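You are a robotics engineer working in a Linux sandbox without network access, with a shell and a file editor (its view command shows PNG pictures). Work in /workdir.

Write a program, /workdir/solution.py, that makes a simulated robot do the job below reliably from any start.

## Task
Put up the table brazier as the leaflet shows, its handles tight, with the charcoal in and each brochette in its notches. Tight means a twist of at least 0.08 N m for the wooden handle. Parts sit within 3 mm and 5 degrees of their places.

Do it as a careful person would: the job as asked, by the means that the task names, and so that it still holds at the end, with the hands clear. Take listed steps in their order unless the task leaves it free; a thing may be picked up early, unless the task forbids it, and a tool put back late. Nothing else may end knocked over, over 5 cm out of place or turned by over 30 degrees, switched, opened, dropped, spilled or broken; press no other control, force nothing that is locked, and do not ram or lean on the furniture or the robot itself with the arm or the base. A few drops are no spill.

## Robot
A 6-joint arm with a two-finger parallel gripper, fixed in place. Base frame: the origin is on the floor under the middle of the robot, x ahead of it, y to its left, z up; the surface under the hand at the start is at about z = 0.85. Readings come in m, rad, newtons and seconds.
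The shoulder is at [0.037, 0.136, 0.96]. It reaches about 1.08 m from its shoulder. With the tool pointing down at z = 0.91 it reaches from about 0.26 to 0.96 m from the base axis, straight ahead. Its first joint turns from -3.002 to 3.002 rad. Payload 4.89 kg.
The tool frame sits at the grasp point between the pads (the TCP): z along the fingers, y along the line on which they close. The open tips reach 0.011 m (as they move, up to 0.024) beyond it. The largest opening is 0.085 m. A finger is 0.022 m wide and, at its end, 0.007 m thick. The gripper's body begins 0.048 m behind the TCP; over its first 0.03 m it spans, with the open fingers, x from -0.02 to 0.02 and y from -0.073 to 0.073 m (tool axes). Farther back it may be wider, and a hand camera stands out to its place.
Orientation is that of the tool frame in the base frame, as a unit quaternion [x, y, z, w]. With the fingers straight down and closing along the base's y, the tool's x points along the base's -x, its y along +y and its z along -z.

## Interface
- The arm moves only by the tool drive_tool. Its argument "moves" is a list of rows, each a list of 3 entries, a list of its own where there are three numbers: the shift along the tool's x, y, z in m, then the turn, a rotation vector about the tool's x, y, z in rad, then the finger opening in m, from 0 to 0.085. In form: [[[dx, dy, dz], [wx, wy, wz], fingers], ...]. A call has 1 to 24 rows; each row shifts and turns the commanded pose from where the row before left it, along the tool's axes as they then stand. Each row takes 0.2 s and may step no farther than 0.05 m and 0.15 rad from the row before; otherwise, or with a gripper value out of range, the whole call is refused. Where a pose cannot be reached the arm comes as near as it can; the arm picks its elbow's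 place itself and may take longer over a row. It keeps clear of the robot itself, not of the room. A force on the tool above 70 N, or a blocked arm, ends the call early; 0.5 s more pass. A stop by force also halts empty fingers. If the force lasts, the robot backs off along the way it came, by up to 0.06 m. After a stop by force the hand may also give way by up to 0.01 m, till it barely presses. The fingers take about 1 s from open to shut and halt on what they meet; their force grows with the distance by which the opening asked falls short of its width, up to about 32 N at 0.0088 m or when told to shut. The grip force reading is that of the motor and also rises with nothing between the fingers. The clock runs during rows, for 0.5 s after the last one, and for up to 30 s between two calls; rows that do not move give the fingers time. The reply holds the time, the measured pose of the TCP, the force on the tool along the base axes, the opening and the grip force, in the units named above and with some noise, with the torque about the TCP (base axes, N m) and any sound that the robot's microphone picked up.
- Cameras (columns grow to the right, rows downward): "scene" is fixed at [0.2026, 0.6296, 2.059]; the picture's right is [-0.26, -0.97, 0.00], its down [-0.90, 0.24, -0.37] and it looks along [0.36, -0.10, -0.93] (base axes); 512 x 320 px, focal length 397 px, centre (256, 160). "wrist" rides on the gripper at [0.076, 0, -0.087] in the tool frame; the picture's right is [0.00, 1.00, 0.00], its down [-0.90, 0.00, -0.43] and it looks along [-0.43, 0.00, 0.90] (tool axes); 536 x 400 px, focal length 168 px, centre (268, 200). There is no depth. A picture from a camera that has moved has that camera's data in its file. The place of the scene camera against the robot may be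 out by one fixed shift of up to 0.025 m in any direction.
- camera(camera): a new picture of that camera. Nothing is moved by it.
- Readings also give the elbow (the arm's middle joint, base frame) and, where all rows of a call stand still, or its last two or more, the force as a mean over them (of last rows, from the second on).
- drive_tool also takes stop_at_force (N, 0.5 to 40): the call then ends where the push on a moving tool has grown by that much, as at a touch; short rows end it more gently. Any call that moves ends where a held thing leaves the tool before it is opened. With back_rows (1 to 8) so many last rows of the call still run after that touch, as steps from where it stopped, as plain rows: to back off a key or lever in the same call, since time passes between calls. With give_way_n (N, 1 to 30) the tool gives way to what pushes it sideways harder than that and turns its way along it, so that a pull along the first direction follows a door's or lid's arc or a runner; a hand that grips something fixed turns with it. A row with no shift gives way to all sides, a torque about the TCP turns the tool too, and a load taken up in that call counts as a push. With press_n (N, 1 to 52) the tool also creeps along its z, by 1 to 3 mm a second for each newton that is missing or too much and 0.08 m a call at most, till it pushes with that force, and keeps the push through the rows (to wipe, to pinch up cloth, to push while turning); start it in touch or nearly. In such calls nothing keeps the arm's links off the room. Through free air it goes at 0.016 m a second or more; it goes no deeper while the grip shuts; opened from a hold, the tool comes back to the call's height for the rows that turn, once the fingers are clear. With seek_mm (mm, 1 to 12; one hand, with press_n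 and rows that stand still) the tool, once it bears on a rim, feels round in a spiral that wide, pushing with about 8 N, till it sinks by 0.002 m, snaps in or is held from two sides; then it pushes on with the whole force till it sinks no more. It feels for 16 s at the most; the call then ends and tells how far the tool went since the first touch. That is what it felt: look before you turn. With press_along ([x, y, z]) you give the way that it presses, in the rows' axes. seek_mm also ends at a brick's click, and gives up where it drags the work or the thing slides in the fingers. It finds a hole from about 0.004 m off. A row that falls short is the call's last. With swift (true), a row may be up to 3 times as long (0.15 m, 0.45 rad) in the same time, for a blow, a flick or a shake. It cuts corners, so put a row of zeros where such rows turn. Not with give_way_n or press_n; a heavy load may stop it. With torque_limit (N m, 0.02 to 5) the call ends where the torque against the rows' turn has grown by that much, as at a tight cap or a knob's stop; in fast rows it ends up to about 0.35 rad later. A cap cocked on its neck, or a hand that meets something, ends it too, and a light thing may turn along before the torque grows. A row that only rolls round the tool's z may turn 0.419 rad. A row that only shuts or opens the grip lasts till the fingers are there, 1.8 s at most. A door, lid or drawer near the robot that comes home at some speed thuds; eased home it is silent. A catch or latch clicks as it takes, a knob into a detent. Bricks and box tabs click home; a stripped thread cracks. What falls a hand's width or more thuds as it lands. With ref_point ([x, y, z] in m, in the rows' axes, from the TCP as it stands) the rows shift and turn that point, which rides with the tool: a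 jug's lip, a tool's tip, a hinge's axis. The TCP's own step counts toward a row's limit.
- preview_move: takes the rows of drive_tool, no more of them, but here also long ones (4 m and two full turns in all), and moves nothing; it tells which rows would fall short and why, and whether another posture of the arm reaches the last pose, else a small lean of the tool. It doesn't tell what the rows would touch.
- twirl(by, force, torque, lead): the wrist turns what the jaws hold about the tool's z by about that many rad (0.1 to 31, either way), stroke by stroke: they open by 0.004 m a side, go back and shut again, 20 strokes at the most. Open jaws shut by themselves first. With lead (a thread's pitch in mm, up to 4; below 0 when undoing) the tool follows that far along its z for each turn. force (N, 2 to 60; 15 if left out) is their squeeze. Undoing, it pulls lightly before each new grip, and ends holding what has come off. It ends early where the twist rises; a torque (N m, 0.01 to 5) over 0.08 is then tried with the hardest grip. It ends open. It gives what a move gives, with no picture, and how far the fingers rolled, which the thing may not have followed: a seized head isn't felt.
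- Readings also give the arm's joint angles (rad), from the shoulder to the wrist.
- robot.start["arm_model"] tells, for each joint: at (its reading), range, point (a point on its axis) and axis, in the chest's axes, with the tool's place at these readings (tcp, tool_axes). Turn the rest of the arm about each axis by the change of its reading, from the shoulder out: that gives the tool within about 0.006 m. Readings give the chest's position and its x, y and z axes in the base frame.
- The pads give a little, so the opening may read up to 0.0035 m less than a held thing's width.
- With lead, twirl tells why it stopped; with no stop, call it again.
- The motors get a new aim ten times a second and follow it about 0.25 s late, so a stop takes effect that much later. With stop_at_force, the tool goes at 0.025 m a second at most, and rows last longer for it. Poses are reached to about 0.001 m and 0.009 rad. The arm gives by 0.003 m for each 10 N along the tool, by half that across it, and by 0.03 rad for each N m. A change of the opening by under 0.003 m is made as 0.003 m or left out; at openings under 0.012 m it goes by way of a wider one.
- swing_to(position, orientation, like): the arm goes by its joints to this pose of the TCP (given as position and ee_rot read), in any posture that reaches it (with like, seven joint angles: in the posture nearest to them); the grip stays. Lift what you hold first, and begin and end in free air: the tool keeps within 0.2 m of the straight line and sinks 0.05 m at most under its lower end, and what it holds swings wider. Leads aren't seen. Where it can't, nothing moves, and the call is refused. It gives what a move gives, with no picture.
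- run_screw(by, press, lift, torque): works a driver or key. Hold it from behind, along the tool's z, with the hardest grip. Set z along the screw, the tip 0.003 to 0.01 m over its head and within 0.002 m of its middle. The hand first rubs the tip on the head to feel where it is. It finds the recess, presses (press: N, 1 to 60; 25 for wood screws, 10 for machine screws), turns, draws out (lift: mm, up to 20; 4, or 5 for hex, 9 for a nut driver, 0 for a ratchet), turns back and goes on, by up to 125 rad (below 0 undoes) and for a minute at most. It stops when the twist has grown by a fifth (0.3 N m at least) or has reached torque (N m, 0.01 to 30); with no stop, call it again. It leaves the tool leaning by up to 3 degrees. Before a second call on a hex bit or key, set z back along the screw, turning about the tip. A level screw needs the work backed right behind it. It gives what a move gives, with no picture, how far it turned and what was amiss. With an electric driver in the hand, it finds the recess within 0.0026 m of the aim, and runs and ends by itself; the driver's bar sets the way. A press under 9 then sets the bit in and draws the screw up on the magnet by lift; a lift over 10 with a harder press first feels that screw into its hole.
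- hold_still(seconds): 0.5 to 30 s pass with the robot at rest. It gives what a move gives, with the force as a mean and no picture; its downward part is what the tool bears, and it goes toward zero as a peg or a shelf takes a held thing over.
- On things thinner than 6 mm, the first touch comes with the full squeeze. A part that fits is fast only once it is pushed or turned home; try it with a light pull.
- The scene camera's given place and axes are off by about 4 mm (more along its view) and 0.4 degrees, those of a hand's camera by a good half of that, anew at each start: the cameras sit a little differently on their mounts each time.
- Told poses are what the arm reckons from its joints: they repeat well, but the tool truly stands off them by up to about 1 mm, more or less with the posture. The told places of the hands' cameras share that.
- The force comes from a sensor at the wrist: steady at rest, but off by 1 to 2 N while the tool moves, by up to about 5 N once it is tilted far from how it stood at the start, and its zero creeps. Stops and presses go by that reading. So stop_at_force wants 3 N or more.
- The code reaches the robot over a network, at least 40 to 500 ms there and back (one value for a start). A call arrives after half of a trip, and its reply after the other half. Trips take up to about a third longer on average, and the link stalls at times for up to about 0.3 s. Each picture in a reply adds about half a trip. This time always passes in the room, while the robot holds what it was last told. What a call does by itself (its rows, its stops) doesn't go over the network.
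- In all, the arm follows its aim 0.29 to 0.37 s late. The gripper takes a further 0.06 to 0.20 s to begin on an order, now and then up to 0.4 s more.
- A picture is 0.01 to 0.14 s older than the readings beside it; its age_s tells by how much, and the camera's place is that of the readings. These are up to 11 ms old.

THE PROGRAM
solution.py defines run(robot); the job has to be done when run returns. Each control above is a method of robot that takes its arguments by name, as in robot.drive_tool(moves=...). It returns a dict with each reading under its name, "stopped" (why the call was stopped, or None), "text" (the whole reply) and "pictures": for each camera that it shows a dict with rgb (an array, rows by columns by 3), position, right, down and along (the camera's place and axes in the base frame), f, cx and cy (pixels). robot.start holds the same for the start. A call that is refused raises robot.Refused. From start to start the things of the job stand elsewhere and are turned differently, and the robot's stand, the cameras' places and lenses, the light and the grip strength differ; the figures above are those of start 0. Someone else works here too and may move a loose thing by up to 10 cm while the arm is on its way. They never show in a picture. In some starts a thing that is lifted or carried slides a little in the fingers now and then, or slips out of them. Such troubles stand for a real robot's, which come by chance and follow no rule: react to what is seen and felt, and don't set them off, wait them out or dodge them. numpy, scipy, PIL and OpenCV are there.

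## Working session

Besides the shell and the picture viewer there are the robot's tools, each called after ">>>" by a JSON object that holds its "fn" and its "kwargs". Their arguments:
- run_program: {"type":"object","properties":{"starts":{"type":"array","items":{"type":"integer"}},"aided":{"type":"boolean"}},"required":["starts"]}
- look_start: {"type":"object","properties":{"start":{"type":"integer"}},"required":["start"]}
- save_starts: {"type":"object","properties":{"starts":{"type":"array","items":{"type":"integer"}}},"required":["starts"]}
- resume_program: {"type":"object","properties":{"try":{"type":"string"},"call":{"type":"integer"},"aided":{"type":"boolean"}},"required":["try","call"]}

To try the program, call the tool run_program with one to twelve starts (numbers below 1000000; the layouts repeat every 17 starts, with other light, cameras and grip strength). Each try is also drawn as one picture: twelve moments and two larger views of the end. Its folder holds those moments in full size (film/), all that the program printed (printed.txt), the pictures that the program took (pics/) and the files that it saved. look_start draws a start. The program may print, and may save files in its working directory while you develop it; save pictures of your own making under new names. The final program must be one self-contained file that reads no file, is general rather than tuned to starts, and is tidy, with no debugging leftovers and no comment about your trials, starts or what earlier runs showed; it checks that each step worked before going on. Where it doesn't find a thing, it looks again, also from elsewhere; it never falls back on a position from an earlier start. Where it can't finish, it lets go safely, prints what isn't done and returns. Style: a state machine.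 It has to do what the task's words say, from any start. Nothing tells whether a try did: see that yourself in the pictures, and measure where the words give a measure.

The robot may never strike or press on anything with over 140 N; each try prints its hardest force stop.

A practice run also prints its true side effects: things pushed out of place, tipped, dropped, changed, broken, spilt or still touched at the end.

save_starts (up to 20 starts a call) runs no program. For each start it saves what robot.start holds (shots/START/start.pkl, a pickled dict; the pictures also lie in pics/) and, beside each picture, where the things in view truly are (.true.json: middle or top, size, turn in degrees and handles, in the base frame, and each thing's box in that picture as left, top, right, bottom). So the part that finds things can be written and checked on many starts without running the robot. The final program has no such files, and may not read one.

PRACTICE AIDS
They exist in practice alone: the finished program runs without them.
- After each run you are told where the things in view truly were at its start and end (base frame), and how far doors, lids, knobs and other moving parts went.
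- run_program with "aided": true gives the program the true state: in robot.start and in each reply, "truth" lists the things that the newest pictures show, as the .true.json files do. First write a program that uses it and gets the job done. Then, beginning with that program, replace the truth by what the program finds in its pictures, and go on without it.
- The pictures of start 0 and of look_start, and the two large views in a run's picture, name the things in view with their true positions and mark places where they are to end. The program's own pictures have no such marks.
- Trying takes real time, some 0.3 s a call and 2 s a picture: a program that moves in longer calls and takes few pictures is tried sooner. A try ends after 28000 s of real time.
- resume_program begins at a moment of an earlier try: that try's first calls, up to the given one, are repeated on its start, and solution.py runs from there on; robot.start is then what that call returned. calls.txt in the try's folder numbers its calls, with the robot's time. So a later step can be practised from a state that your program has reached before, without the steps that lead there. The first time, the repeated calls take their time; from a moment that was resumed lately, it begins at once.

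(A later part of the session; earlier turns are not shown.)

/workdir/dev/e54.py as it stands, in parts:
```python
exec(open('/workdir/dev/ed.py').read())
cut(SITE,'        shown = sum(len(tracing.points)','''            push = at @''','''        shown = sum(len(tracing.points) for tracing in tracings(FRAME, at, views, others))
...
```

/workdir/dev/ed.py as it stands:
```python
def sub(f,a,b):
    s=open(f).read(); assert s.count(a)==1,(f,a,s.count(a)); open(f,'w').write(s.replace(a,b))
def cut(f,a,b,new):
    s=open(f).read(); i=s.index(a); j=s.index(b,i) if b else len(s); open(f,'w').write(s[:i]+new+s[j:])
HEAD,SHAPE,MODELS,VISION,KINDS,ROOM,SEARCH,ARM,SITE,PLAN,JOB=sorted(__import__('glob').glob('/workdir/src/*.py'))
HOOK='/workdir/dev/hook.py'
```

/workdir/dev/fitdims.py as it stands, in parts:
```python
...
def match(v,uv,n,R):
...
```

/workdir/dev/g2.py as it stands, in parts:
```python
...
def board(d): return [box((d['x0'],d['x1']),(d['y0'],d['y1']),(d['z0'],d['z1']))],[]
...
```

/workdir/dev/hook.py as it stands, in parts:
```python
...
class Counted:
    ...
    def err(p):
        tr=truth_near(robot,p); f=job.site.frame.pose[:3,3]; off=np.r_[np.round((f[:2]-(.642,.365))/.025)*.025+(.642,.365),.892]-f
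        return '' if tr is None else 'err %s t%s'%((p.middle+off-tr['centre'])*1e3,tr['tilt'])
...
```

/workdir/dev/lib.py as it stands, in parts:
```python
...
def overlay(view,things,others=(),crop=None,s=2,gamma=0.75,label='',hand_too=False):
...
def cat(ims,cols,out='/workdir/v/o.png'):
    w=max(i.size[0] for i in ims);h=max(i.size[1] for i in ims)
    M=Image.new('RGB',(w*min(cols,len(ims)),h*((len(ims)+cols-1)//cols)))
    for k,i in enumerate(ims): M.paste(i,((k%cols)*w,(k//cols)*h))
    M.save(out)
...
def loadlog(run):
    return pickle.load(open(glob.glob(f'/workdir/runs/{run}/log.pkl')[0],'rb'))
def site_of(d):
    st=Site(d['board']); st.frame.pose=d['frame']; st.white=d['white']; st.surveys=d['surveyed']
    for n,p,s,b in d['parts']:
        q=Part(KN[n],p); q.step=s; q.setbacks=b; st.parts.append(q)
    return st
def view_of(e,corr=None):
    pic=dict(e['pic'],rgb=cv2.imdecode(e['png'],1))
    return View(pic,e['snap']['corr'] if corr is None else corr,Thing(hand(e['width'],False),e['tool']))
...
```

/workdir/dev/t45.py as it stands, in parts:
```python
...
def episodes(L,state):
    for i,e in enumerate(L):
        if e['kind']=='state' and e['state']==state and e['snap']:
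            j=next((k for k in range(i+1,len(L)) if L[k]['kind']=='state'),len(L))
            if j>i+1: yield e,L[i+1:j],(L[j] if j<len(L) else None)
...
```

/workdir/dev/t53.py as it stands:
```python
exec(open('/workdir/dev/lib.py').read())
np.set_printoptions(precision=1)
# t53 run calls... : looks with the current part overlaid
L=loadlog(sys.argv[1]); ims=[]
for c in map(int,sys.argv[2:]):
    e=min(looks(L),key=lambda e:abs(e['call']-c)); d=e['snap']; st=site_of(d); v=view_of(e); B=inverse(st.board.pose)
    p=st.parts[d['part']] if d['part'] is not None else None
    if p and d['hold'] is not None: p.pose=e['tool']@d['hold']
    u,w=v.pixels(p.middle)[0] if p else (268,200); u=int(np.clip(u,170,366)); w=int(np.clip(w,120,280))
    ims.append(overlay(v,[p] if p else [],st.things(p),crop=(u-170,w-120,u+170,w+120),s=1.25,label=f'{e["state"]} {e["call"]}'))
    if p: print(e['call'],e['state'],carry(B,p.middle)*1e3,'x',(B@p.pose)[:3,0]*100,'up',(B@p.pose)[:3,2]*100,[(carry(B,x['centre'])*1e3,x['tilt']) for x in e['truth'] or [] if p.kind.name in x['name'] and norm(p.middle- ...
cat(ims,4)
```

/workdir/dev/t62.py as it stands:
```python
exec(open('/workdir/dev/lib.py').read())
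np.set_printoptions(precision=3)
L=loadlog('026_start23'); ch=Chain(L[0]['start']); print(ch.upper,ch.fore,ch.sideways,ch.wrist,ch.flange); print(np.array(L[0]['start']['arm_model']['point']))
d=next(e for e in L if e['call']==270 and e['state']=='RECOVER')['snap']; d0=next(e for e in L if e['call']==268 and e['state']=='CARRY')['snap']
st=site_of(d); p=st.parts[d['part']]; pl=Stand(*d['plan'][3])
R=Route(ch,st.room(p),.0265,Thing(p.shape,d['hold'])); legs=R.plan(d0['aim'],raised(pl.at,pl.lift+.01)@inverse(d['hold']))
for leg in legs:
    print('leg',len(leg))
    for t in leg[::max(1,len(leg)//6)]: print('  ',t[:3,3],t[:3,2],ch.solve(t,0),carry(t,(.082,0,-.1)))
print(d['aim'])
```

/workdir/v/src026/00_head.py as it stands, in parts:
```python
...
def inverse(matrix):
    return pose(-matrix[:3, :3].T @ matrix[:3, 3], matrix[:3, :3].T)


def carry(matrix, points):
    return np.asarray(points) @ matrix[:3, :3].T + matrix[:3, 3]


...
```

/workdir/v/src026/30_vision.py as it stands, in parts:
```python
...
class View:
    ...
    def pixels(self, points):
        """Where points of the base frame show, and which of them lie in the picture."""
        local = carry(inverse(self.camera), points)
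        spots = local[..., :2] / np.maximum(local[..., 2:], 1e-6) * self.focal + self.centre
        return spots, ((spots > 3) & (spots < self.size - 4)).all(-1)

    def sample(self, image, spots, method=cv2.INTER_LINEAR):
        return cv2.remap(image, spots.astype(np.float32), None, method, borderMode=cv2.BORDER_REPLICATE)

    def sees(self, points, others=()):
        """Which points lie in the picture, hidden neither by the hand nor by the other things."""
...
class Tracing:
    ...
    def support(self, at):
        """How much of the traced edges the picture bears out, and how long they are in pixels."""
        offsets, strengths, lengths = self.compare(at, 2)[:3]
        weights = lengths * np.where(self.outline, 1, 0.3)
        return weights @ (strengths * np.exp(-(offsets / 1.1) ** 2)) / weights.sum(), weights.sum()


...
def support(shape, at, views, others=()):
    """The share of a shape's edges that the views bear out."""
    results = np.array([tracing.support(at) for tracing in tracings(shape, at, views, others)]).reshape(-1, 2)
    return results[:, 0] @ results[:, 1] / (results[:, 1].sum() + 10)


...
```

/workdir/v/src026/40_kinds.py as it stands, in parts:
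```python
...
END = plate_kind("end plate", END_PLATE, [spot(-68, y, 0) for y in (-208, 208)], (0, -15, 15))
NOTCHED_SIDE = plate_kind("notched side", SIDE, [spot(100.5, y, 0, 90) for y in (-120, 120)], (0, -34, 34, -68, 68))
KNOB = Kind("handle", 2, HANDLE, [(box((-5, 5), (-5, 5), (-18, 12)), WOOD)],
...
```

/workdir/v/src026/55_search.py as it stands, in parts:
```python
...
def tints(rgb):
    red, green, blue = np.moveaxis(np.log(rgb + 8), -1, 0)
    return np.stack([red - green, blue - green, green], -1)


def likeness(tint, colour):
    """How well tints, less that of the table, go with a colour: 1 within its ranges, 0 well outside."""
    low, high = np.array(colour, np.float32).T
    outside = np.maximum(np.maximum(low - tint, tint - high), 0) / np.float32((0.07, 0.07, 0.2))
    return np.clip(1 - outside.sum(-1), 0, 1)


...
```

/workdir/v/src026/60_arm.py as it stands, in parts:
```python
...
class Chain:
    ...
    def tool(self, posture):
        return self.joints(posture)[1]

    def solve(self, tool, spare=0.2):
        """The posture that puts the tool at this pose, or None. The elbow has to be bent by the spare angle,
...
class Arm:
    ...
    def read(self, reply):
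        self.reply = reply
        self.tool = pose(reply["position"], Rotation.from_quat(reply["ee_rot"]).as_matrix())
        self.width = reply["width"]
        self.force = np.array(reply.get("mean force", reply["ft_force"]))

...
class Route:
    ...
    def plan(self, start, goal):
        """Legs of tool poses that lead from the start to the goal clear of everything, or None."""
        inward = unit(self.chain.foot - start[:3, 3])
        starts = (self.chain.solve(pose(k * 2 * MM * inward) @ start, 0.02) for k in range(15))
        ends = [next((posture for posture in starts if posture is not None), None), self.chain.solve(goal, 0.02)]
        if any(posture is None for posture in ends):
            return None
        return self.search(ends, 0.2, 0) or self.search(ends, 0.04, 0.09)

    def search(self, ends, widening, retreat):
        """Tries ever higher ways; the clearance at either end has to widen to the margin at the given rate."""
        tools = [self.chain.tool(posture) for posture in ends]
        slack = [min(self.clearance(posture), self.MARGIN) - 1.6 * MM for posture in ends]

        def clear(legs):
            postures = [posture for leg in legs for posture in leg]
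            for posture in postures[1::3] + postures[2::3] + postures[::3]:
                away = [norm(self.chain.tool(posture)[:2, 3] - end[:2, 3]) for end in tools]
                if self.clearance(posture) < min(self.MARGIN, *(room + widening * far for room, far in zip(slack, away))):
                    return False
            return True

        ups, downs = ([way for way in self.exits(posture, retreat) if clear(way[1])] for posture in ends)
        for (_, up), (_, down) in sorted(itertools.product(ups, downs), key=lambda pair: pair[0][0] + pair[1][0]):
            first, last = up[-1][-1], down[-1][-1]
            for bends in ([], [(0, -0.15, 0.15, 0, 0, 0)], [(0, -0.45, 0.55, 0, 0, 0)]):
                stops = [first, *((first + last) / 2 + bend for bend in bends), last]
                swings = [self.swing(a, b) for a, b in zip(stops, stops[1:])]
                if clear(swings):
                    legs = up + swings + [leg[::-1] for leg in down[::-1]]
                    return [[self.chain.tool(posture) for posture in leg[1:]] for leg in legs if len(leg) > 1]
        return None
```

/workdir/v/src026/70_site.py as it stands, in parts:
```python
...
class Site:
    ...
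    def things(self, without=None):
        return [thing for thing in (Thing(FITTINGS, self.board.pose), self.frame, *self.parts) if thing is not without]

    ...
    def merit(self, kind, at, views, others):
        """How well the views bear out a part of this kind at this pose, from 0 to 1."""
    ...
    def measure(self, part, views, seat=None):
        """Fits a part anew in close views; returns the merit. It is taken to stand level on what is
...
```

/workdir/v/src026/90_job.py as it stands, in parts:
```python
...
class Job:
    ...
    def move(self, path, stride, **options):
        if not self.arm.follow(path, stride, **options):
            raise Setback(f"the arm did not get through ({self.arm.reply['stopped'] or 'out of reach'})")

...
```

```bash
cd /workdir && python3 - <<'E'
exec(open('dev/ed.py').read())
sub(ARM,"for k in range(15))","for k in sorted(range(-30, 15), key=abs))")
sub(ARM,"                if clear(swings):\n","                if all(self.chain.solve(self.chain.tool(stop), 0.01) is not None for stop in stops[1:-1]) and clear(swings):\n")
E
python3 dev/t62.py | tail -22 | cut -c1-100 | grep -c None; for p in "19 500 670" "21 510 790" "24 400 640"; do set -- $p; echo "== $1"; awk -v a=$2 -v b=$3 '{n=0; for(i=1;i<=3;i++) if($i ~ /^[0-9]+$/){n=$i;break}} n>=a && n<=b' runs/026_start$1/verbose.txt | grep -v "^   stop\|^   lower" | sed 's/notched side/S/; s/the arm did not get through//; s/step 11//' | cut -c1-125; done
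```

```text
0
== 19
   check 503 [-1.  -0.4 -0.4] 0.2   true [-0.5 -1.   0. ] 0
!! 507 EXAMINE the S is not where it was
!! 520 EXAMINE there is no way to take the S
drag 532
536  S [103.  -64.4  13.6] tilt 91 merit 0.70 plan 17.1 lean 18 final 0 err [-1.  -0.8  0.1] t90 t 3962
!! 544 PICK the S is not in the fingers
559  S [101.5 -64.5  13.6] tilt 90 merit 0.69 plan 22.5 lean 16 final 0 err [-0.6 -0.9  0.1] t90 t 4134
   held 569 [-0.3 -0.3 -0.1] [-0.  0.] sup 0.73 w 57.6 f 18 err [-1.6 -0.7 -0.1] t90
!! 572 CARRY  (stopped in row 5: the held thing left the tool; the commanded pose is now the measured one)
587  S [-160.5  -44.6   -3.6] tilt 82 merit 0.70 plan 9.1 lean 3 final 0 err [ 0.8  0.5 -0.3] t83 t 4306
   held 594 [-0.   0.6 -0.1] [-0.   0.1] sup 0.86 w 59.9 f 18 err [ 0.4  1.  -0.6] t83
   held 597 [-0.4 -0.6 -0.2] [0. 0.] sup 0.85 w 59.9 f 18 err [ 0.5  0.5 -0.2] t91
610  S [-108.6    0.1    1.5] tilt 90 merit 0.65 plan 5.7 lean 54 final 1 err [ 0.7  1.1 -0.1] t90 t 4393
   held 621 [-0.1  1.1  0. ] [-0. -0.] sup 0.75 w 2.9 f 28 err [0.6 1.3 0.7] t54
!! 623 CARRY  (stopped in row 4: the held thing left the tool; the commanded pose is now the measured one)
638  S [-206.4  -73.6  -10.4] tilt 90 merit 0.73 plan 10.9 lean 0 final 0 err [-0.2  0.6 -0.1] t90 t 4579
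   held 646 [-0.3  0.2 -0.3] [0.  0.1] sup 0.84 w 59.9 f 18 err [-0.2  0.4  0. ] t90
   held 649 [-0.1  0.5 -0.5] [-0.   0.1] sup 0.84 w 59.9 f 18 err [ 0.2  1.1 -0.1] t90
658  S [-107.7   39.8    1.7] tilt 90 merit 0.71 plan 5.8 lean 54 final 1 err [0.7 0.8 0. ] t90 t 4647
   held 668 [ 0.  -1.1  0. ] [0. 0.] sup 0.79 w 2.9 f 28 err [ 2.5  1.4 -0.2] t55
== 21
   check 514 [-0.6  1.1  0.1] 0.1   true [-0.5  1.   0. ] 0
!! 518 EXAMINE the S is not where it was
531  S [ 103.4 -106.9   13.2] tilt 90 merit 0.72 plan 11.0 lean 4 final 0 err [0.4 0.  0.2] t90 t 3083
   held 539 [-0.1 -0.  -0.1] [0. 0.] sup 0.82 w 60.1 f 32 err [ 0.5 -0.3  0.4] t90
   held 544 [-0.6  0.4 -0.2] [0. 0.] sup 0.80 w 60.1 f 31 err [-0.1  0.4  0.2] t90
555  S [-107.7   39.     1.5] tilt 90 merit 0.69 plan 5.8 lean 54 final 1 err [0.4 0.  0.6] t90 t 3170
   held 566 [-0.   1.1  0. ] [-0. -0.] sup 0.87 w 2.9 f 37 err [ 1.1 -0.1  1.1] t54
!! 571 CARRY DROP at [-116   -8  124]
586  S [-143.8  -10.5   -3.9] tilt 103 merit 0.72 plan 13.9 lean 13 final 0 err [-0.8 -0.4  0.2] t103 t 3421
!! 591 PICK the S is not in the fingers
606  S [-141.   -10.6   -3.2] tilt 104 merit 0.69 plan 14.0 lean 14 final 0 err [-0.  -0.5 -0.2] t103 t 3555
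!! 611 PICK the S is not in the fingers
626  S [-137.8  -10.1   -2.9] tilt 105 merit 0.71 plan 16.0 lean 14 final 0 err [0.2 0.  0.2] t104 t 3704
!! 634 PICK the S is not in the fingers
649  S [-135.4   -9.7   -2.5] tilt 105 merit 0.70 plan 16.2 lean 15 final 0 err [-0.4  0.4 -0.5] t105 t 3874
!! 657 PICK the S is not in the fingers
672  S [-131.9   -9.7   -1.8] tilt 107 merit 0.63 plan 17.9 lean 17 final 0 err [0.1 0.4 0.2] t106 t 4040
!! 678 PICK the S is not in the fingers
693  S [-127.9   -9.7   -1. ] tilt 110 merit 0.64 plan 9.4 lean 10 final 0 err [-0.9  0.4  0. ] t109 t 4192
   held 702 [-0.  -0.2 -2.2] [-0.   0.1] sup 0.82 w 59.6 f 25 err [-0.   0.2 -0.1] t109
   held 705 [-0.7 -0.1 -2.5] [-0.  -0.1] sup 0.83 w 59.6 f 26 err [ 0.7 -0.3 -0.2] t100
714  S [-181.6   80.1  -10.4] tilt 90 merit 0.75 plan 11.0 lean 0 final 0 err [-0.5  0.2  0.7] t90 t 4276
   held 722 [-0.1 -0.  -0.4] [-0.   0.1] sup 0.87 w 60.1 f 36 err [0.6 0.1 0.3] t90
!! 724 CARRY  (stopped in row 11: the held thing left the tool; the commanded pose is now the measured one)
739  S [-188.2    3.4   -3.6] tilt 93 merit 0.69 plan 8.7 lean 8 final 0 err [-0.2  0.5  0.4] t93 t 4397
   held 748 [-0.3  0.3 -2.2] [0. 0.] sup 0.86 w 59.2 f 27 err [ 0.6 -0.2  0.2] t92
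   held 750 [-0.2  0.4 -2. ] [0.  0.1] sup 0.84 w 58.7 f 26 err [ 0.3 -0.1  0.8] t90
!! 753 SET the S is not in the fingers
770  S [-102.9   -0.1    1.7] tilt 90 merit 0.65 plan 5.9 lean 54 final 1 err [0.1 0.  0.7] t90 t 4602
   held 780 [-0. -1.  0.] [ 0. -0.] sup 0.86 w 2.9 f 38 err [ 1.7 -0.2 -0. ] t55
   held 784 [-0.   0.3  0. ] [-0.  0.] sup 0.85 w 2.9 f 37 err [ 0.2  0.6 -1.3] t0
== 24
   check 403 [ 0.6  0.6 -0. ] 0.0   true [0.5 1.  0. ] 0
!! 407 EXAMINE the S is not where it was
!! 420 EXAMINE there is no way to take the S
drag 434
!! 438 EXAMINE there is no way to take the S
drag 449
!! 453 EXAMINE there is no way to take the S
drag 465
!! 469 EXAMINE there is no way to take the S
drag 481
485  S [134.9 -67.8   1.3] tilt 64 merit 0.67 plan 13.1 lean 9 final 0 err [-0.2  0.2  0.3] t65 t 3271
!! 492 PICK the S is not in the fingers
510  S [140.8 -66.8  -3.4] tilt 76 merit 0.72 plan 10.3 lean 9 final 0 err [-0.2  0.1  0.6] t76 t 3493
!! 516 PICK the S is not in the fingers
534  S [144.2 -66.7  -4. ] tilt 76 merit 0.72 plan 12.1 lean 8 final 0 err [0.2 0.2 0. ] t77 t 3634
!! 543 PICK the S is not in the fingers
561  S [147.7 -66.5  -4.3] tilt 77 merit 0.71 plan 19.8 lean 8 final 0 err [-0.4 -0.6 -0.3] t78 t 3804
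!! 569 PICK the S is not in the fingers
!! 585 EXAMINE there is no way to take the S
drag 597
603  S [165.3 -70.4 -10.5] tilt 90 merit 0.71 plan 9.1 lean 0 final 0 err [ 0.2 -0.5  0.5] t90 t 4102
!! 607 PICK  (stopped in row 17: the force on the tool changed by as much as was asked; the commanded pose now lies on the ro
615  S [165.5 -70.5 -10.4] tilt 90 merit 0.74 plan 11.1 lean 0 final 0 err [ 0.5 -0.6  0.6] t90 t 4158
!! 619 PICK  (stopped in row 16: the force on the tool changed by as much as was asked; the commanded pose now lies on the ro
```

```bash
cd /workdir && cat > dev/vb.sh <<'E'
#!/bin/bash
# vb.sh run from to
echo "== $1"; awk -v a=$2 -v b=$3 '{n=0; for(i=1;i<=3;i++) if($i ~ /^[0-9]+$/){n=$i;break}} n>=a && n<=b' /workdir/runs/$1/verbose.txt | grep -v "^   stop" | sed 's/notched side/S/; s/the arm did not get through//; s/; the commanded.*//' | cut -c1-135
E
chmod +x dev/vb.sh; dev/vb.sh 026_start24 345 407;  dev/vb.sh 026_start19 445 507; dev/vb.sh 026_start19 735 850; python3 dev/t53.py 026_start24 372 406 ; cp v/o.png v/a.png;  python3 dev/t53.py 026_start19 943 944
```

```text
== 026_start24
348 step 10 S [ 101.1 -119.8   30. ] tilt 2 merit 0.68 plan 2.1 lean 2 final 1 err [ 0.1  0.1 -0. ] t2 t 2015
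   held 355 [ 0.  -0.5  0. ] [-0.  0.] sup 0.88 w 2.7 f 20 err [0.1 0.  0.1] t2
!! 361 CARRY DROP at [ 44 -28 149]
377 step 10 S [101.8 119.9  30. ] tilt 2 merit 0.64 plan 2.2 lean 2 final 1 err [ 0.8 -0.1 -0. ] t3 t 2444
   held 386 [ 0.  -0.4  0. ] [-0. -0.] sup 0.64 w 2.7 f 21 err [ 0.4 -0.8  0.1] t2
   held 389 [ 0.1 -0.3  0. ] [-0. -0.] sup 0.74 w 2.7 f 21 err [0.4 0.1 0.6] t0
   lower 397 h 0.1 drift [0.4 0.3 0. ] off [0.1 0.4]
   check 403 [ 0.6  0.6 -0. ] 0.0   true [0.5 1.  0. ] 0
!! 407 EXAMINE the S is not where it was
== 026_start19
447 step 10 S [ 101.3 -119.6   30.1] tilt 2 merit 0.63 plan 2.0 lean 2 final 1 err [ 1.   0.1 -0.7] t2 t 3007
   held 455 [0.  0.6 0. ] [0. 0.] sup 0.83 w 2.9 f 28 err [ 0.5 -0.3 -1.1] t3
!! 459 CARRY DROP at [ 51 -77 149]
474 step 10 S [102.2 120.9  30.4] tilt 4 merit 0.61 plan 3.5 lean 20 final 1 err [ 1.3  0.6 -0.4] t5 t 3501
   held 481 [-0.   0.5  0. ] [-0.  0.] sup 0.78 w 2.9 f 28 err [ 0.7  1.  -0.6] t4
   held 484 [ 0. -0.  0.] [-0.  0.] sup 0.53 w 2.9 f 29 err [ 0.2  0.7 -0.6] t0
   lower 489 h 20.4 drift [ 1.7  0.2 -0.3] off [-0.8 -0.3]
   held 491 [-0.   0.4  0. ] [-0.  0.] sup 0.56 w 2.9 f 29 err [0.8 1.3 0.4] t0
   lower 497 h 5.2 drift [ 1.6  0.4 -0.3] off [-0.4  0.4]
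   check 503 [-1.  -0.4 -0.4] 0.2   true [-0.5 -1.   0. ] 0
!! 507 EXAMINE the S is not where it was
== 026_start19
   held 743 [ 0.1 -0.4  0. ] [-0.  0.] sup 0.73 w 29.5 f 33 
   held 747 [0.1 0.2 0.1] [-0. -0.] sup 0.68 w 29.5 f 33 
   lower 750 h 14.1 drift [-1.5  0.  -0. ] off [0.6 0.5]
   held 752 [0.2 0.2 0.1] [-0. -0.] sup 0.64 w 29.5 f 33 
   lower 755 h 13.9 drift [-1.2  0.5  0. ] off [-0.2 -0.1]
   held 757 [0.1 0.2 0.1] [-0. -0.] sup 0.67 w 29.5 f 33 
   lower 760 h 13.9 drift [-1.3  0.2 -0. ] off [-0.4  0.1]
!! 761 SET the handle does not go into its place
   held 763 [0.  0.4 0. ] [-0. -0.] sup 0.66 w 29.5 f 33 
   held 767 [ 0.  0. -0.] [-0.  0.] sup 0.65 w 29.5 f 33 
   lower 773 h 0.5 drift [0. 0. 0.] off [ 0.9 -0.2]
779 step 12 handle [-169.5 -160.    10.9] tilt 0 merit 0.71 plan 0.2 lean 0 final 1  t 5056
   held 787 [ 0.3 -0.2  0.2] [0. 0.] sup 0.49 w 29.5 f 33 
   held 791 [0.2 0.1 0.2] [-0.  0.] sup 0.66 w 29.5 f 33 
   lower 795 h 13.3 drift [-1.6  0.3  0. ] off [0.3 0. ]
   held 797 [0.2 0.2 0.2] [-0.  0.] sup 0.64 w 29.5 f 32 
   lower 800 h 13.3 drift [-1.6 -0.  -0.1] off [-0.2 -0.1]
   held 802 [0.3 0.2 0.2] [-0.  0.] sup 0.63 w 29.5 f 33 
   lower 806 h 13.3 drift [-1.6  0.1 -0.1] off [0.1 0.1]
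!! 807 SET the handle does not go into its place
   held 809 [0.3 0.1 0.2] [-0.  0.] sup 0.59 w 29.5 f 33 
   held 813 [ 0.2 -0.1  0.1] [-0.  0.] sup 0.46 w 29.5 f 33 
   lower 816 h -0.3 drift [0. 0. 0.] off [-0.3  0.4]
822 step 12 handle [-170.6    0.4   11. ] tilt 0 merit 0.75 plan 0.5 lean 3 final 1  t 5194
   held 831 [ 0.  -0.2 -0. ] [-0.  0.] sup 0.59 w 29.5 f 33 
   held 835 [-0.   0.1 -0. ] [-0.  0.] sup 0.71 w 29.5 f 33 
   lower 840 h 4.9 drift [-0.6  0.1 -0.1] off [-0.2  0.4]
   check 847 [ 0.2 -0.1  0. ] 0.0   true None None
405 EXAMINE [ 75.1 -18.1  30.8] x [  7.7 -99.5  -6.7] up [-85.4 -10.   51. ] [(array([51.7,  1. , 60.3]), 0), (array([ 85.7, -17.9,  11.3]), 109)]
943 EXAMINE [  24.2 -251.8   16.6] x [ -0.4  27.1 -96.3] up [100.    0.4  -0.3] [(array([  24.2, -252. ,   16.4]), 0)]
943 EXAMINE [  24.2 -251.8   16.6] x [ -0.4  27.1 -96.3] up [100.    0.4  -0.3] [(array([  24.2, -252. ,   16.4]), 0)]
```

```bash
cd /workdir && cat > dev/t63.py <<'E'
import re,glob,numpy as np,collections,sys
np.set_printoptions(precision=2,suppress=True)
R=collections.defaultdict(list); H=[]
vec=lambda s:np.array(s.split(),float)
for f in sorted(sum((glob.glob('/workdir/runs/%s_*/verbose.txt'%r) for r in sys.argv[1:]),[])):
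    step=None;err=None
    for l in open(f):
        m=re.match(r'\d+ step (\d+) .* final (\d)',l)
        if m: step=int(m[1]); final=int(m[2])
        if l.startswith('   held'):
            m=re.search(r'err \[([^\]]*)\]',l); err=vec(m[1]) if m else None
        if l.startswith('   lower') and final:
            d=vec(re.search(r'drift \[([^\]]*)\]',l)[1]); h=float(l.split()[3]); off=vec(re.search(r'off \[([^\]]*)\]',l)[1])
            g='pan' if step<1 else 'grate' if step<2 else 'coal' if step<8 else 'end' if step<10 else 'side' if step<12 else 'handle' if step<14 else 'broch'
            if g=='handle': H.append((f.split('/')[3][-2:],step,h,d[:2],off))
            if err is not None and d.any(): R[g].append(np.r_[d[:2],err[:2],off])
for g,v in R.items():
    v=np.array(v); d,e=v[:,:2],v[:,2:4]; rms=lambda x:np.sqrt((x**2).mean(0))
    print(g,len(v),'mean d',d.mean(0),'e',e.mean(0),'rms e',rms(e),'d-e',rms(d-e),'d/2-e',rms(d/2-e),'max d-e',np.abs(d-e).max(0),'off',rms(v[:,4:]))
print(len(H),'handle drift rms',np.sqrt((np.array([h[3] for h in H])**2).mean(0)))
for h in H:
    if h[2]>10: print(*h)
E
python3 dev/t63.py 024 026
```

```text
pan 31 mean d [-0.04  0.18] e [-0.1  -0.02] rms e [0.43 1.39] d-e [0.5  1.37] d/2-e [0.45 1.37] max d-e [1.4 6.9] off [0.47 0.64]
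grate 28 mean d [0.09 0.15] e [ 0.05 -0.04] rms e [0.33 0.47] d-e [0.31 0.47] d/2-e [0.3  0.44] max d-e [0.7 1.4] off [0.45 0.55]
coal 148 mean d [0.05 0.04] e [ 0.03 -0.01] rms e [0.55 0.47] d-e [0.53 0.49] d/2-e [0.52 0.47] max d-e [2.  1.6] off [0.38 0.35]
end 47 mean d [-0.03  0.  ] e [ 0.03 -0.04] rms e [0.39 0.43] d-e [0.48 0.39] d/2-e [0.41 0.39] max d-e [1.4 0.9] off [0.4  0.32]
side 57 mean d [0.11 0.14] e [0.2  1.36] rms e [0.45 5.07] d-e [0.49 5.13] d/2-e [0.43 5.1 ] max d-e [ 1.5 21.5] off [0.43 0.48]
broch 52 mean d [0.4  0.07] e [-0.39  0.09] rms e [0.67 0.39] d-e [1.09 0.38] d/2-e [0.85 0.37] max d-e [2.9 0.9] off [0.41 0.33]
46 handle drift rms [0.68 0.28]
19 12 14.1 [-1.5  0. ] [0.6 0.5]
19 12 13.9 [-1.2  0.5] [-0.2 -0.1]
19 12 13.9 [-1.3  0.2] [-0.4  0.1]
19 12 13.3 [-1.6  0.3] [0.3 0. ]
19 12 13.3 [-1.6 -0. ] [-0.2 -0.1]
19 12 13.3 [-1.6  0.1] [0.1 0.1]
30 12 13.9 [-1.1  0.4] [0.3 0.1]
30 12 13.7 [-0.3 -0.2] [-0.  -0.3]
30 12 14.1 [-0.7  0.3] [0.1 0.2]
```

```bash
cd /workdir && cat > dev/t64.py <<'E'
exec(open('/workdir/dev/t45.py').read().split("if __name__")[0])
L=loadlog(sys.argv[1]); c=int(sys.argv[2])
e,E,nx=min(episodes(L,sys.argv[3] if len(sys.argv)>3 else 'EXAMINE'),key=lambda x:abs(x[0]['call']-c)); d=e['snap']; st=site_of(d); p=st.parts[d['part']]; vs=[view_of(x) for x in E]; o=st.things(p); B=inverse(st.board.pose)
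print(e['call'],'white',st.white*100,carry(B,p.middle)*1e3); ims=[]
for v in vs:
    print('support %.2f'%support(p.shape,p.pose,[v],o),'grain %.1f'%v.grain,'merit %.2f'%st.merit(p.kind,p.pose,[v],o))
    for pts,col in p.kind.paint:
        P=carry(p.pose,pts); s=v.sample(v.image,v.pixels(P)[0][None])[0][v.sees(P,o)]
        if len(s): print('   ',col,np.median(tints(s)-st.white,0)*100,'like %.2f'%likeness(tints(s)-st.white,col).mean(),len(s),s.mean(0))
    u,w=v.pixels(p.middle)[0]; u=int(np.clip(u,150,386)); w=int(np.clip(w,110,290)); ims.append(overlay(v,[p],o,crop=(u-150,w-110,u+150,w+110),s=1.5))
m=st.measure(p,vs); print('measure %.2f'%m,carry(B,p.middle)*1e3); cat(ims,2)
E
python3 dev/t64.py 026_start19 941
```

```text
941 white [  8.2  -9.8 527.9] [  24.2 -251.8   16.6]
support 0.50 grain 1.2 merit 0.50
    ((0.35, 9), (-0.2, 0.05), (-9, 9)) [ 51.1 -11.1 -78.6] like 1.00 5 [146.2  76.9  60.8]
    ((0.17, 0.37), (-0.55, -0.22), (-9, 9)) [  31.8  -48.7 -107.8] like 0.67 3 [89.8 56.9 27.2]
support 0.47 grain 1.1 merit 0.20
    ((0.35, 9), (-0.2, 0.05), (-9, 9)) [  61.3  -20.7 -157.6] like 0.68 5 [75.7 33.4 21.9]
    ((0.17, 0.37), (-0.55, -0.22), (-9, 9)) [  38.2  -59.9 -149.6] like 0.29 3 [61.2 34.6 13. ]
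measure 0.40 [  24.2 -251.8   16.6]
```

View /workdir/v/o.png

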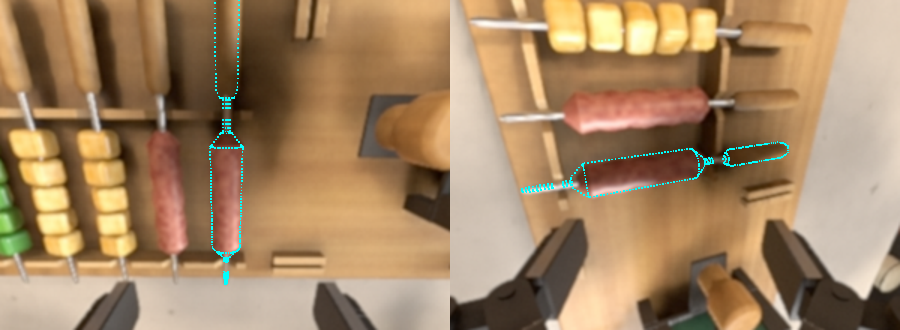

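```bash
cd /workdir && cat runs/02[46]_*/verbose.txt | python3 -c "
import sys,re,collections,numpy as np
R=collections.defaultdict(list)
for l in sys.stdin:
    m=re.match(r'\d+ step \d+ (\D+) \[.*merit (\S+)',l)
    if m: R[m[1]].append(float(m[2]))
for k,v in R.items(): print(k,len(v),np.sort(v)[:7],np.median(v))
"; cat > dev/t65.py <<'E'
exec(open('/workdir/dev/t45.py').read().split("if __name__")[0])
T=collections.defaultdict(list)
for run in sorted(glob.glob('/workdir/runs/026_start*')):
    L=loadlog(os.path.basename(run))
    for e,E,nx in episodes(L,'EXAMINE'):
        if nx['state']!='PICK': continue
        d=nx['snap']; st=site_of(d); p=st.parts[d['part']]; o=st.things(p)
        for x in E:
            v=view_of(x)
            for k,(pts,col) in enumerate(p.kind.paint):
                P=carry(p.pose,pts); s=v.sample(v.image,v.pixels(P)[0][None])[0][v.sees(P,o)]
                if len(s): T[p.kind.name,k].append(np.r_[np.median(tints(s)-st.white,0),likeness(tints(s)-st.white,col).mean()])
np.set_printoptions(precision=2)
for k,v in T.items():
    v=np.array(v); print(k,len(v),*[np.percentile(v[:,i],(0,4,50,96,100)) for i in range(3)],'like',np.percentile(v[:,3],(0,4,15)))
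E
python3 dev/t65.py
```

```text
ash pan 44 [0.58 0.64 0.66 0.67 0.67 0.67 0.67] 0.74
grate 31 [0.68 0.68 0.69 0.72 0.73 0.74 0.74] 0.77
briquette 164 [0.44 0.53 0.55 0.59 0.67 0.68 0.68] 0.8
end plate 76 [0.56 0.58 0.59 0.63 0.63 0.64 0.65] 0.755
notched side 110 [0.43 0.43 0.44 0.46 0.47 0.47 0.59] 0.715
handle 83 [0.51 0.53 0.57 0.59 0.63 0.64 0.64] 0.77
kefta brochette 43 [0.53 0.58 0.58 0.6  0.61 0.61 0.61] 0.68
chicken brochette 41 [0.49 0.49 0.54 0.54 0.55 0.55 0.56] 0.64
pepper brochette 39 [0.52 0.54 0.55 0.56 0.57 0.58 0.59] 0.63
('ash pan', 0) 46 [-0.08 -0.07 -0.02  0.05  0.06] [-0.02 -0.01  0.05  0.12  0.15] [-1.55 -1.26 -0.83 -0.14  0.13] like [0.9  0.92 0.97]
('grate', 0) 34 [0.21 0.22 0.24 0.25 0.26] [-0.13 -0.12 -0.1  -0.09 -0.07] [-1.06 -0.97 -0.8  -0.59 -0.53] like [0.92 0.95 0.98]
('briquette', 0) 158 [-0.06 -0.04  0.    0.04  0.1 ] [-0.11 -0.02  0.03  0.07  0.12] [-2.08 -1.66 -1.05 -0.8  -0.71] like [0.5  0.83 0.9 ]
('end plate', 0) 64 [-0.76 -0.71 -0.45 -0.13 -0.08] [-0.5  -0.46 -0.13 -0.06 -0.03] [-1.45 -1.42 -0.66 -0.16  0.03] like [0.4  0.57 0.87]
('notched side', 0) 122 [-0.72 -0.71 -0.57 -0.24 -0.14] [-0.31 -0.22 -0.12 -0.08 -0.08] [-1.31 -1.12 -0.52 -0.25 -0.15] like [0.95 1.   1.  ]
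('handle', 0) 100 [0.13 0.21 0.27 0.3  0.32] [-0.53 -0.5  -0.45 -0.38 -0.36] [-1.21 -1.06 -0.51 -0.14  0.08] like [0.46 0.57 0.88]
('kefta brochette', 0) 56 [0.36 0.39 0.5  0.6  0.63] [-0.2  -0.16 -0.08 -0.04 -0.04] [-1.66 -1.36 -0.61 -0.3  -0.21] like [0.74 0.82 0.97]
('kefta brochette', 1) 56 [0.24 0.26 0.29 0.33 0.37] [-0.56 -0.51 -0.45 -0.38 -0.35] [-1.52 -1.   -0.58 -0.3  -0.2 ] like [0.44 0.67 1.  ]
('chicken brochette', 0) 54 [0.13 0.16 0.21 0.26 0.28] [-0.72 -0.67 -0.59 -0.52 -0.48] [-0.79 -0.51 -0.1   0.14  0.2 ] like [0.4  0.76 0.85]
('chicken brochette', 1) 54 [0.24 0.25 0.27 0.3  0.31] [-0.47 -0.46 -0.42 -0.37 -0.35] [-0.89 -0.8  -0.48 -0.31 -0.27] like [1. 1. 1.]
('pepper brochette', 0) 52 [-0.63 -0.6  -0.54 -0.47 -0.44] [-0.94 -0.86 -0.74 -0.63 -0.57] [-0.72 -0.56 -0.36  0.02  0.1 ] like [0.84 0.94 1.  ]
('pepper brochette', 1) 52 [0.2  0.22 0.27 0.31 0.33] [-0.48 -0.46 -0.4  -0.35 -0.34] [-0.75 -0.64 -0.47 -0.28 -0.07] like [1. 1. 1.]
```

```bash
cd /workdir && dev/vb.sh 026_start25 405 503; dev/vb.sh 026_start27 325 365; dev/vb.sh 026_start21 469 500; dev/vb.sh 026_start20 583 615; dev/vb.sh 026_start17 359 392
```

```text
== 026_start25
   check 406 [-0.4 -0.1  0.5] 0.2   true [-0.5  0.   0. ] 0
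410 step 11 S [100.8 120.4  30.6] tilt 2 merit 0.66 plan 2.4 lean 2 final 1 err [-0.3  0.4  0.5] t2 t 2373
   held 418 [-0.1 -0.3 -0. ] [-0.  0.] sup 0.88 w 2.9 f 23 err [-0.3 -0.3  0.1] t2
   held 422 [0.  0.3 0. ] [ 0. -0.] sup 0.77 w 2.9 f 23 err [0.6 1.6 4.2] t4
   lower 427 h 36.0 drift [-0.2  0.   0.1] off [-0.6  0.5]
   held 429 [-0.   0.3  0. ] [ 0. -0.] sup 0.78 w 2.9 f 24 err [0.3 1.2 5.3] t6
   lower 433 h 30.6 drift [0.1 0.2 0. ] off [-0.5 -0.2]
   held 435 [-0.   0.1  0. ] [ 0. -0.] sup 0.72 w 2.9 f 24 err [0.3 4.  7.4] t10
   lower 439 h 28.7 drift [-0.1 -0.1  0. ] off [ 0.5 -0. ]
!! 440 SET the S does not go into its place
   held 442 [-0.   0.3 -0. ] [ 0. -0.] sup 0.70 w 2.9 f 23 err [0.  3.8 7.5] t11
   held 444 [-0.  -0.3  0. ] [-0. -0.] sup 0.83 w 2.9 f 24 err [-0.9  3.9  7. ] t10
   lower 451 h 1.4 drift [0. 0. 0.] off [-0.3 -1. ]
!! 457 EXAMINE the S is not where it was
470 step 11 S [-282.7  118.9  -10.5] tilt 90 merit 0.74 plan 7.1 lean 0 final 0 err [-0.7 -0.2  0.5] t90 t 2698
   held 477 [ 0.1  0.3 -0.1] [-0. -0.] sup 0.82 w 60.0 f 16 err [0.7 0.3 0.7] t90
   held 479 [ 0.2  0.5 -0.2] [-0.  0.] sup 0.86 w 60.0 f 17 err [-0.1  0.3  0.5] t90
   lower 482 h 0.5 drift [0. 0. 0.] off [ 0.3 -0.1]
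488 step 11 S [-108.3  360.1    1.9] tilt 90 merit 0.69 plan 5.1 lean 54 final 1 err [-0.4  0.   0.9] t90 t 2785
   held 497 [ 0.  1. -0.] [-0.  0.] sup 0.84 w 2.9 f 24 err [0.2 0.7 1.3] t54
   held 502 [0. 0. 0.] [0. 0.] sup 0.81 w 2.9 f 24 err [ 1.9 -0.7  5.1] t3
!! 503 SET  (stopped in row 6: the held thing left the tool
== 026_start27
328 step 7 briquette [-147.9 -155.1    3.2] tilt 90 merit 0.81 plan 5.6 lean 32 final 1 err [ 0.  -0.   1.2] t90 t 2018
   held 338 [-0.1  0.1 -0.1] [-0. -0.] sup 0.62 w 26.4 f 9 err [-0.9 -0.4  1.1] t90
   held 342 [-2.5 -0.1  1.4] [-0. -0.] sup 0.67 w 26.4 f 9 err [-0.7  0.3  2.9] t1
   lower 345 h 2.8 drift [0.4 0.6 0.3] off [0.  0.2]
   held 347 [-0.3  0.2  1.3] [-0.  -5.3] sup 0.73 w 26.4 f 10 err [0.2 0.3 2.4] t0
   lower 350 h 2.6 drift [0.1 0.2 0.5] off [-0.3  0.4]
   held 352 [0.1 0.2 1.6] [-0.  -7.6] sup 0.67 w 26.4 f 9 err [-0.4 -0.4  3.5] t1
   lower 358 h 2.8 drift [0.2 0.2 0.3] off [-0.1  0.6]
!! 359 SET the briquette does not go into its place
   held 361 [1.9 0.2 1.7] [ -0.  -11.5] sup 0.71 w 26.4 f 9 err [-0.4 -0.4  2.9] t0
   held 364 [ 2.5 -0.2 -0.1] [ 0.  -8.2] sup 0.69 w 26.4 f 9 err [ 0.  -0.4  0.2] t4
== 026_start21
!! 469 CARRY DROP at [  89 -106   75]
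485 step 10 S [  92.6 -108.    30.3] tilt 4 merit 0.66 plan 2.9 lean 10 final 1 err [ 0.6 -0.   0.3] t5 t 2741
!! 488 PICK the S has been moved
492 step 10 S [101.7 120.1  30.5] tilt 1 merit 0.64 plan 5.0 lean 40 final 1 err [0.7 0.  0.5] t2 t 2782
   held 499 [-0.   0.4 -0. ] [0. 0.] sup 0.93 w 2.9 f 38 err [-0.1  0.1  1.2] t2
== 026_start20
!! 583 CARRY DROP at [ -39 -190  113]
!! 598 EXAMINE the chicken brochette lies under something
drag 611
615 step 15 chicken brochette [-123.1 -135.4   10.7] tilt 90 merit 0.64 plan 1.3 lean 3 final 1 err [-0.3 -0.3  0.7] t165 t 3642
== 026_start17
!! 359 CARRY DROP at [ -77 -192   72]
!! 374 EXAMINE the end plate lies under something
drag 386
390 step 9 end plate [-120.6 -217.     3.9] tilt 87 merit 0.68 plan 6.9 lean 19 final 0 err [ 0.5 -0.1  0. ] t90 t 2358
```

```bash
cd /workdir; wc -l src/*.py; cat dev/build.sh
```

```text
    91 src/00_head.py
   109 src/10_shape.py
   114 src/20_models.py
   134 src/30_vision.py
   223 src/40_kinds.py
    80 src/50_room.py
   154 src/55_search.py
   220 src/60_arm.py
   289 src/70_site.py
   185 src/80_plan.py
   419 src/90_job.py
  2018 total
#!/bin/bash
# build.sh [hook files...]
cd /workdir; cat src/*.py "$@" > solution.py; python3 -c "import ast;ast.parse(open('solution.py').read())" && wc -l solution.py
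```

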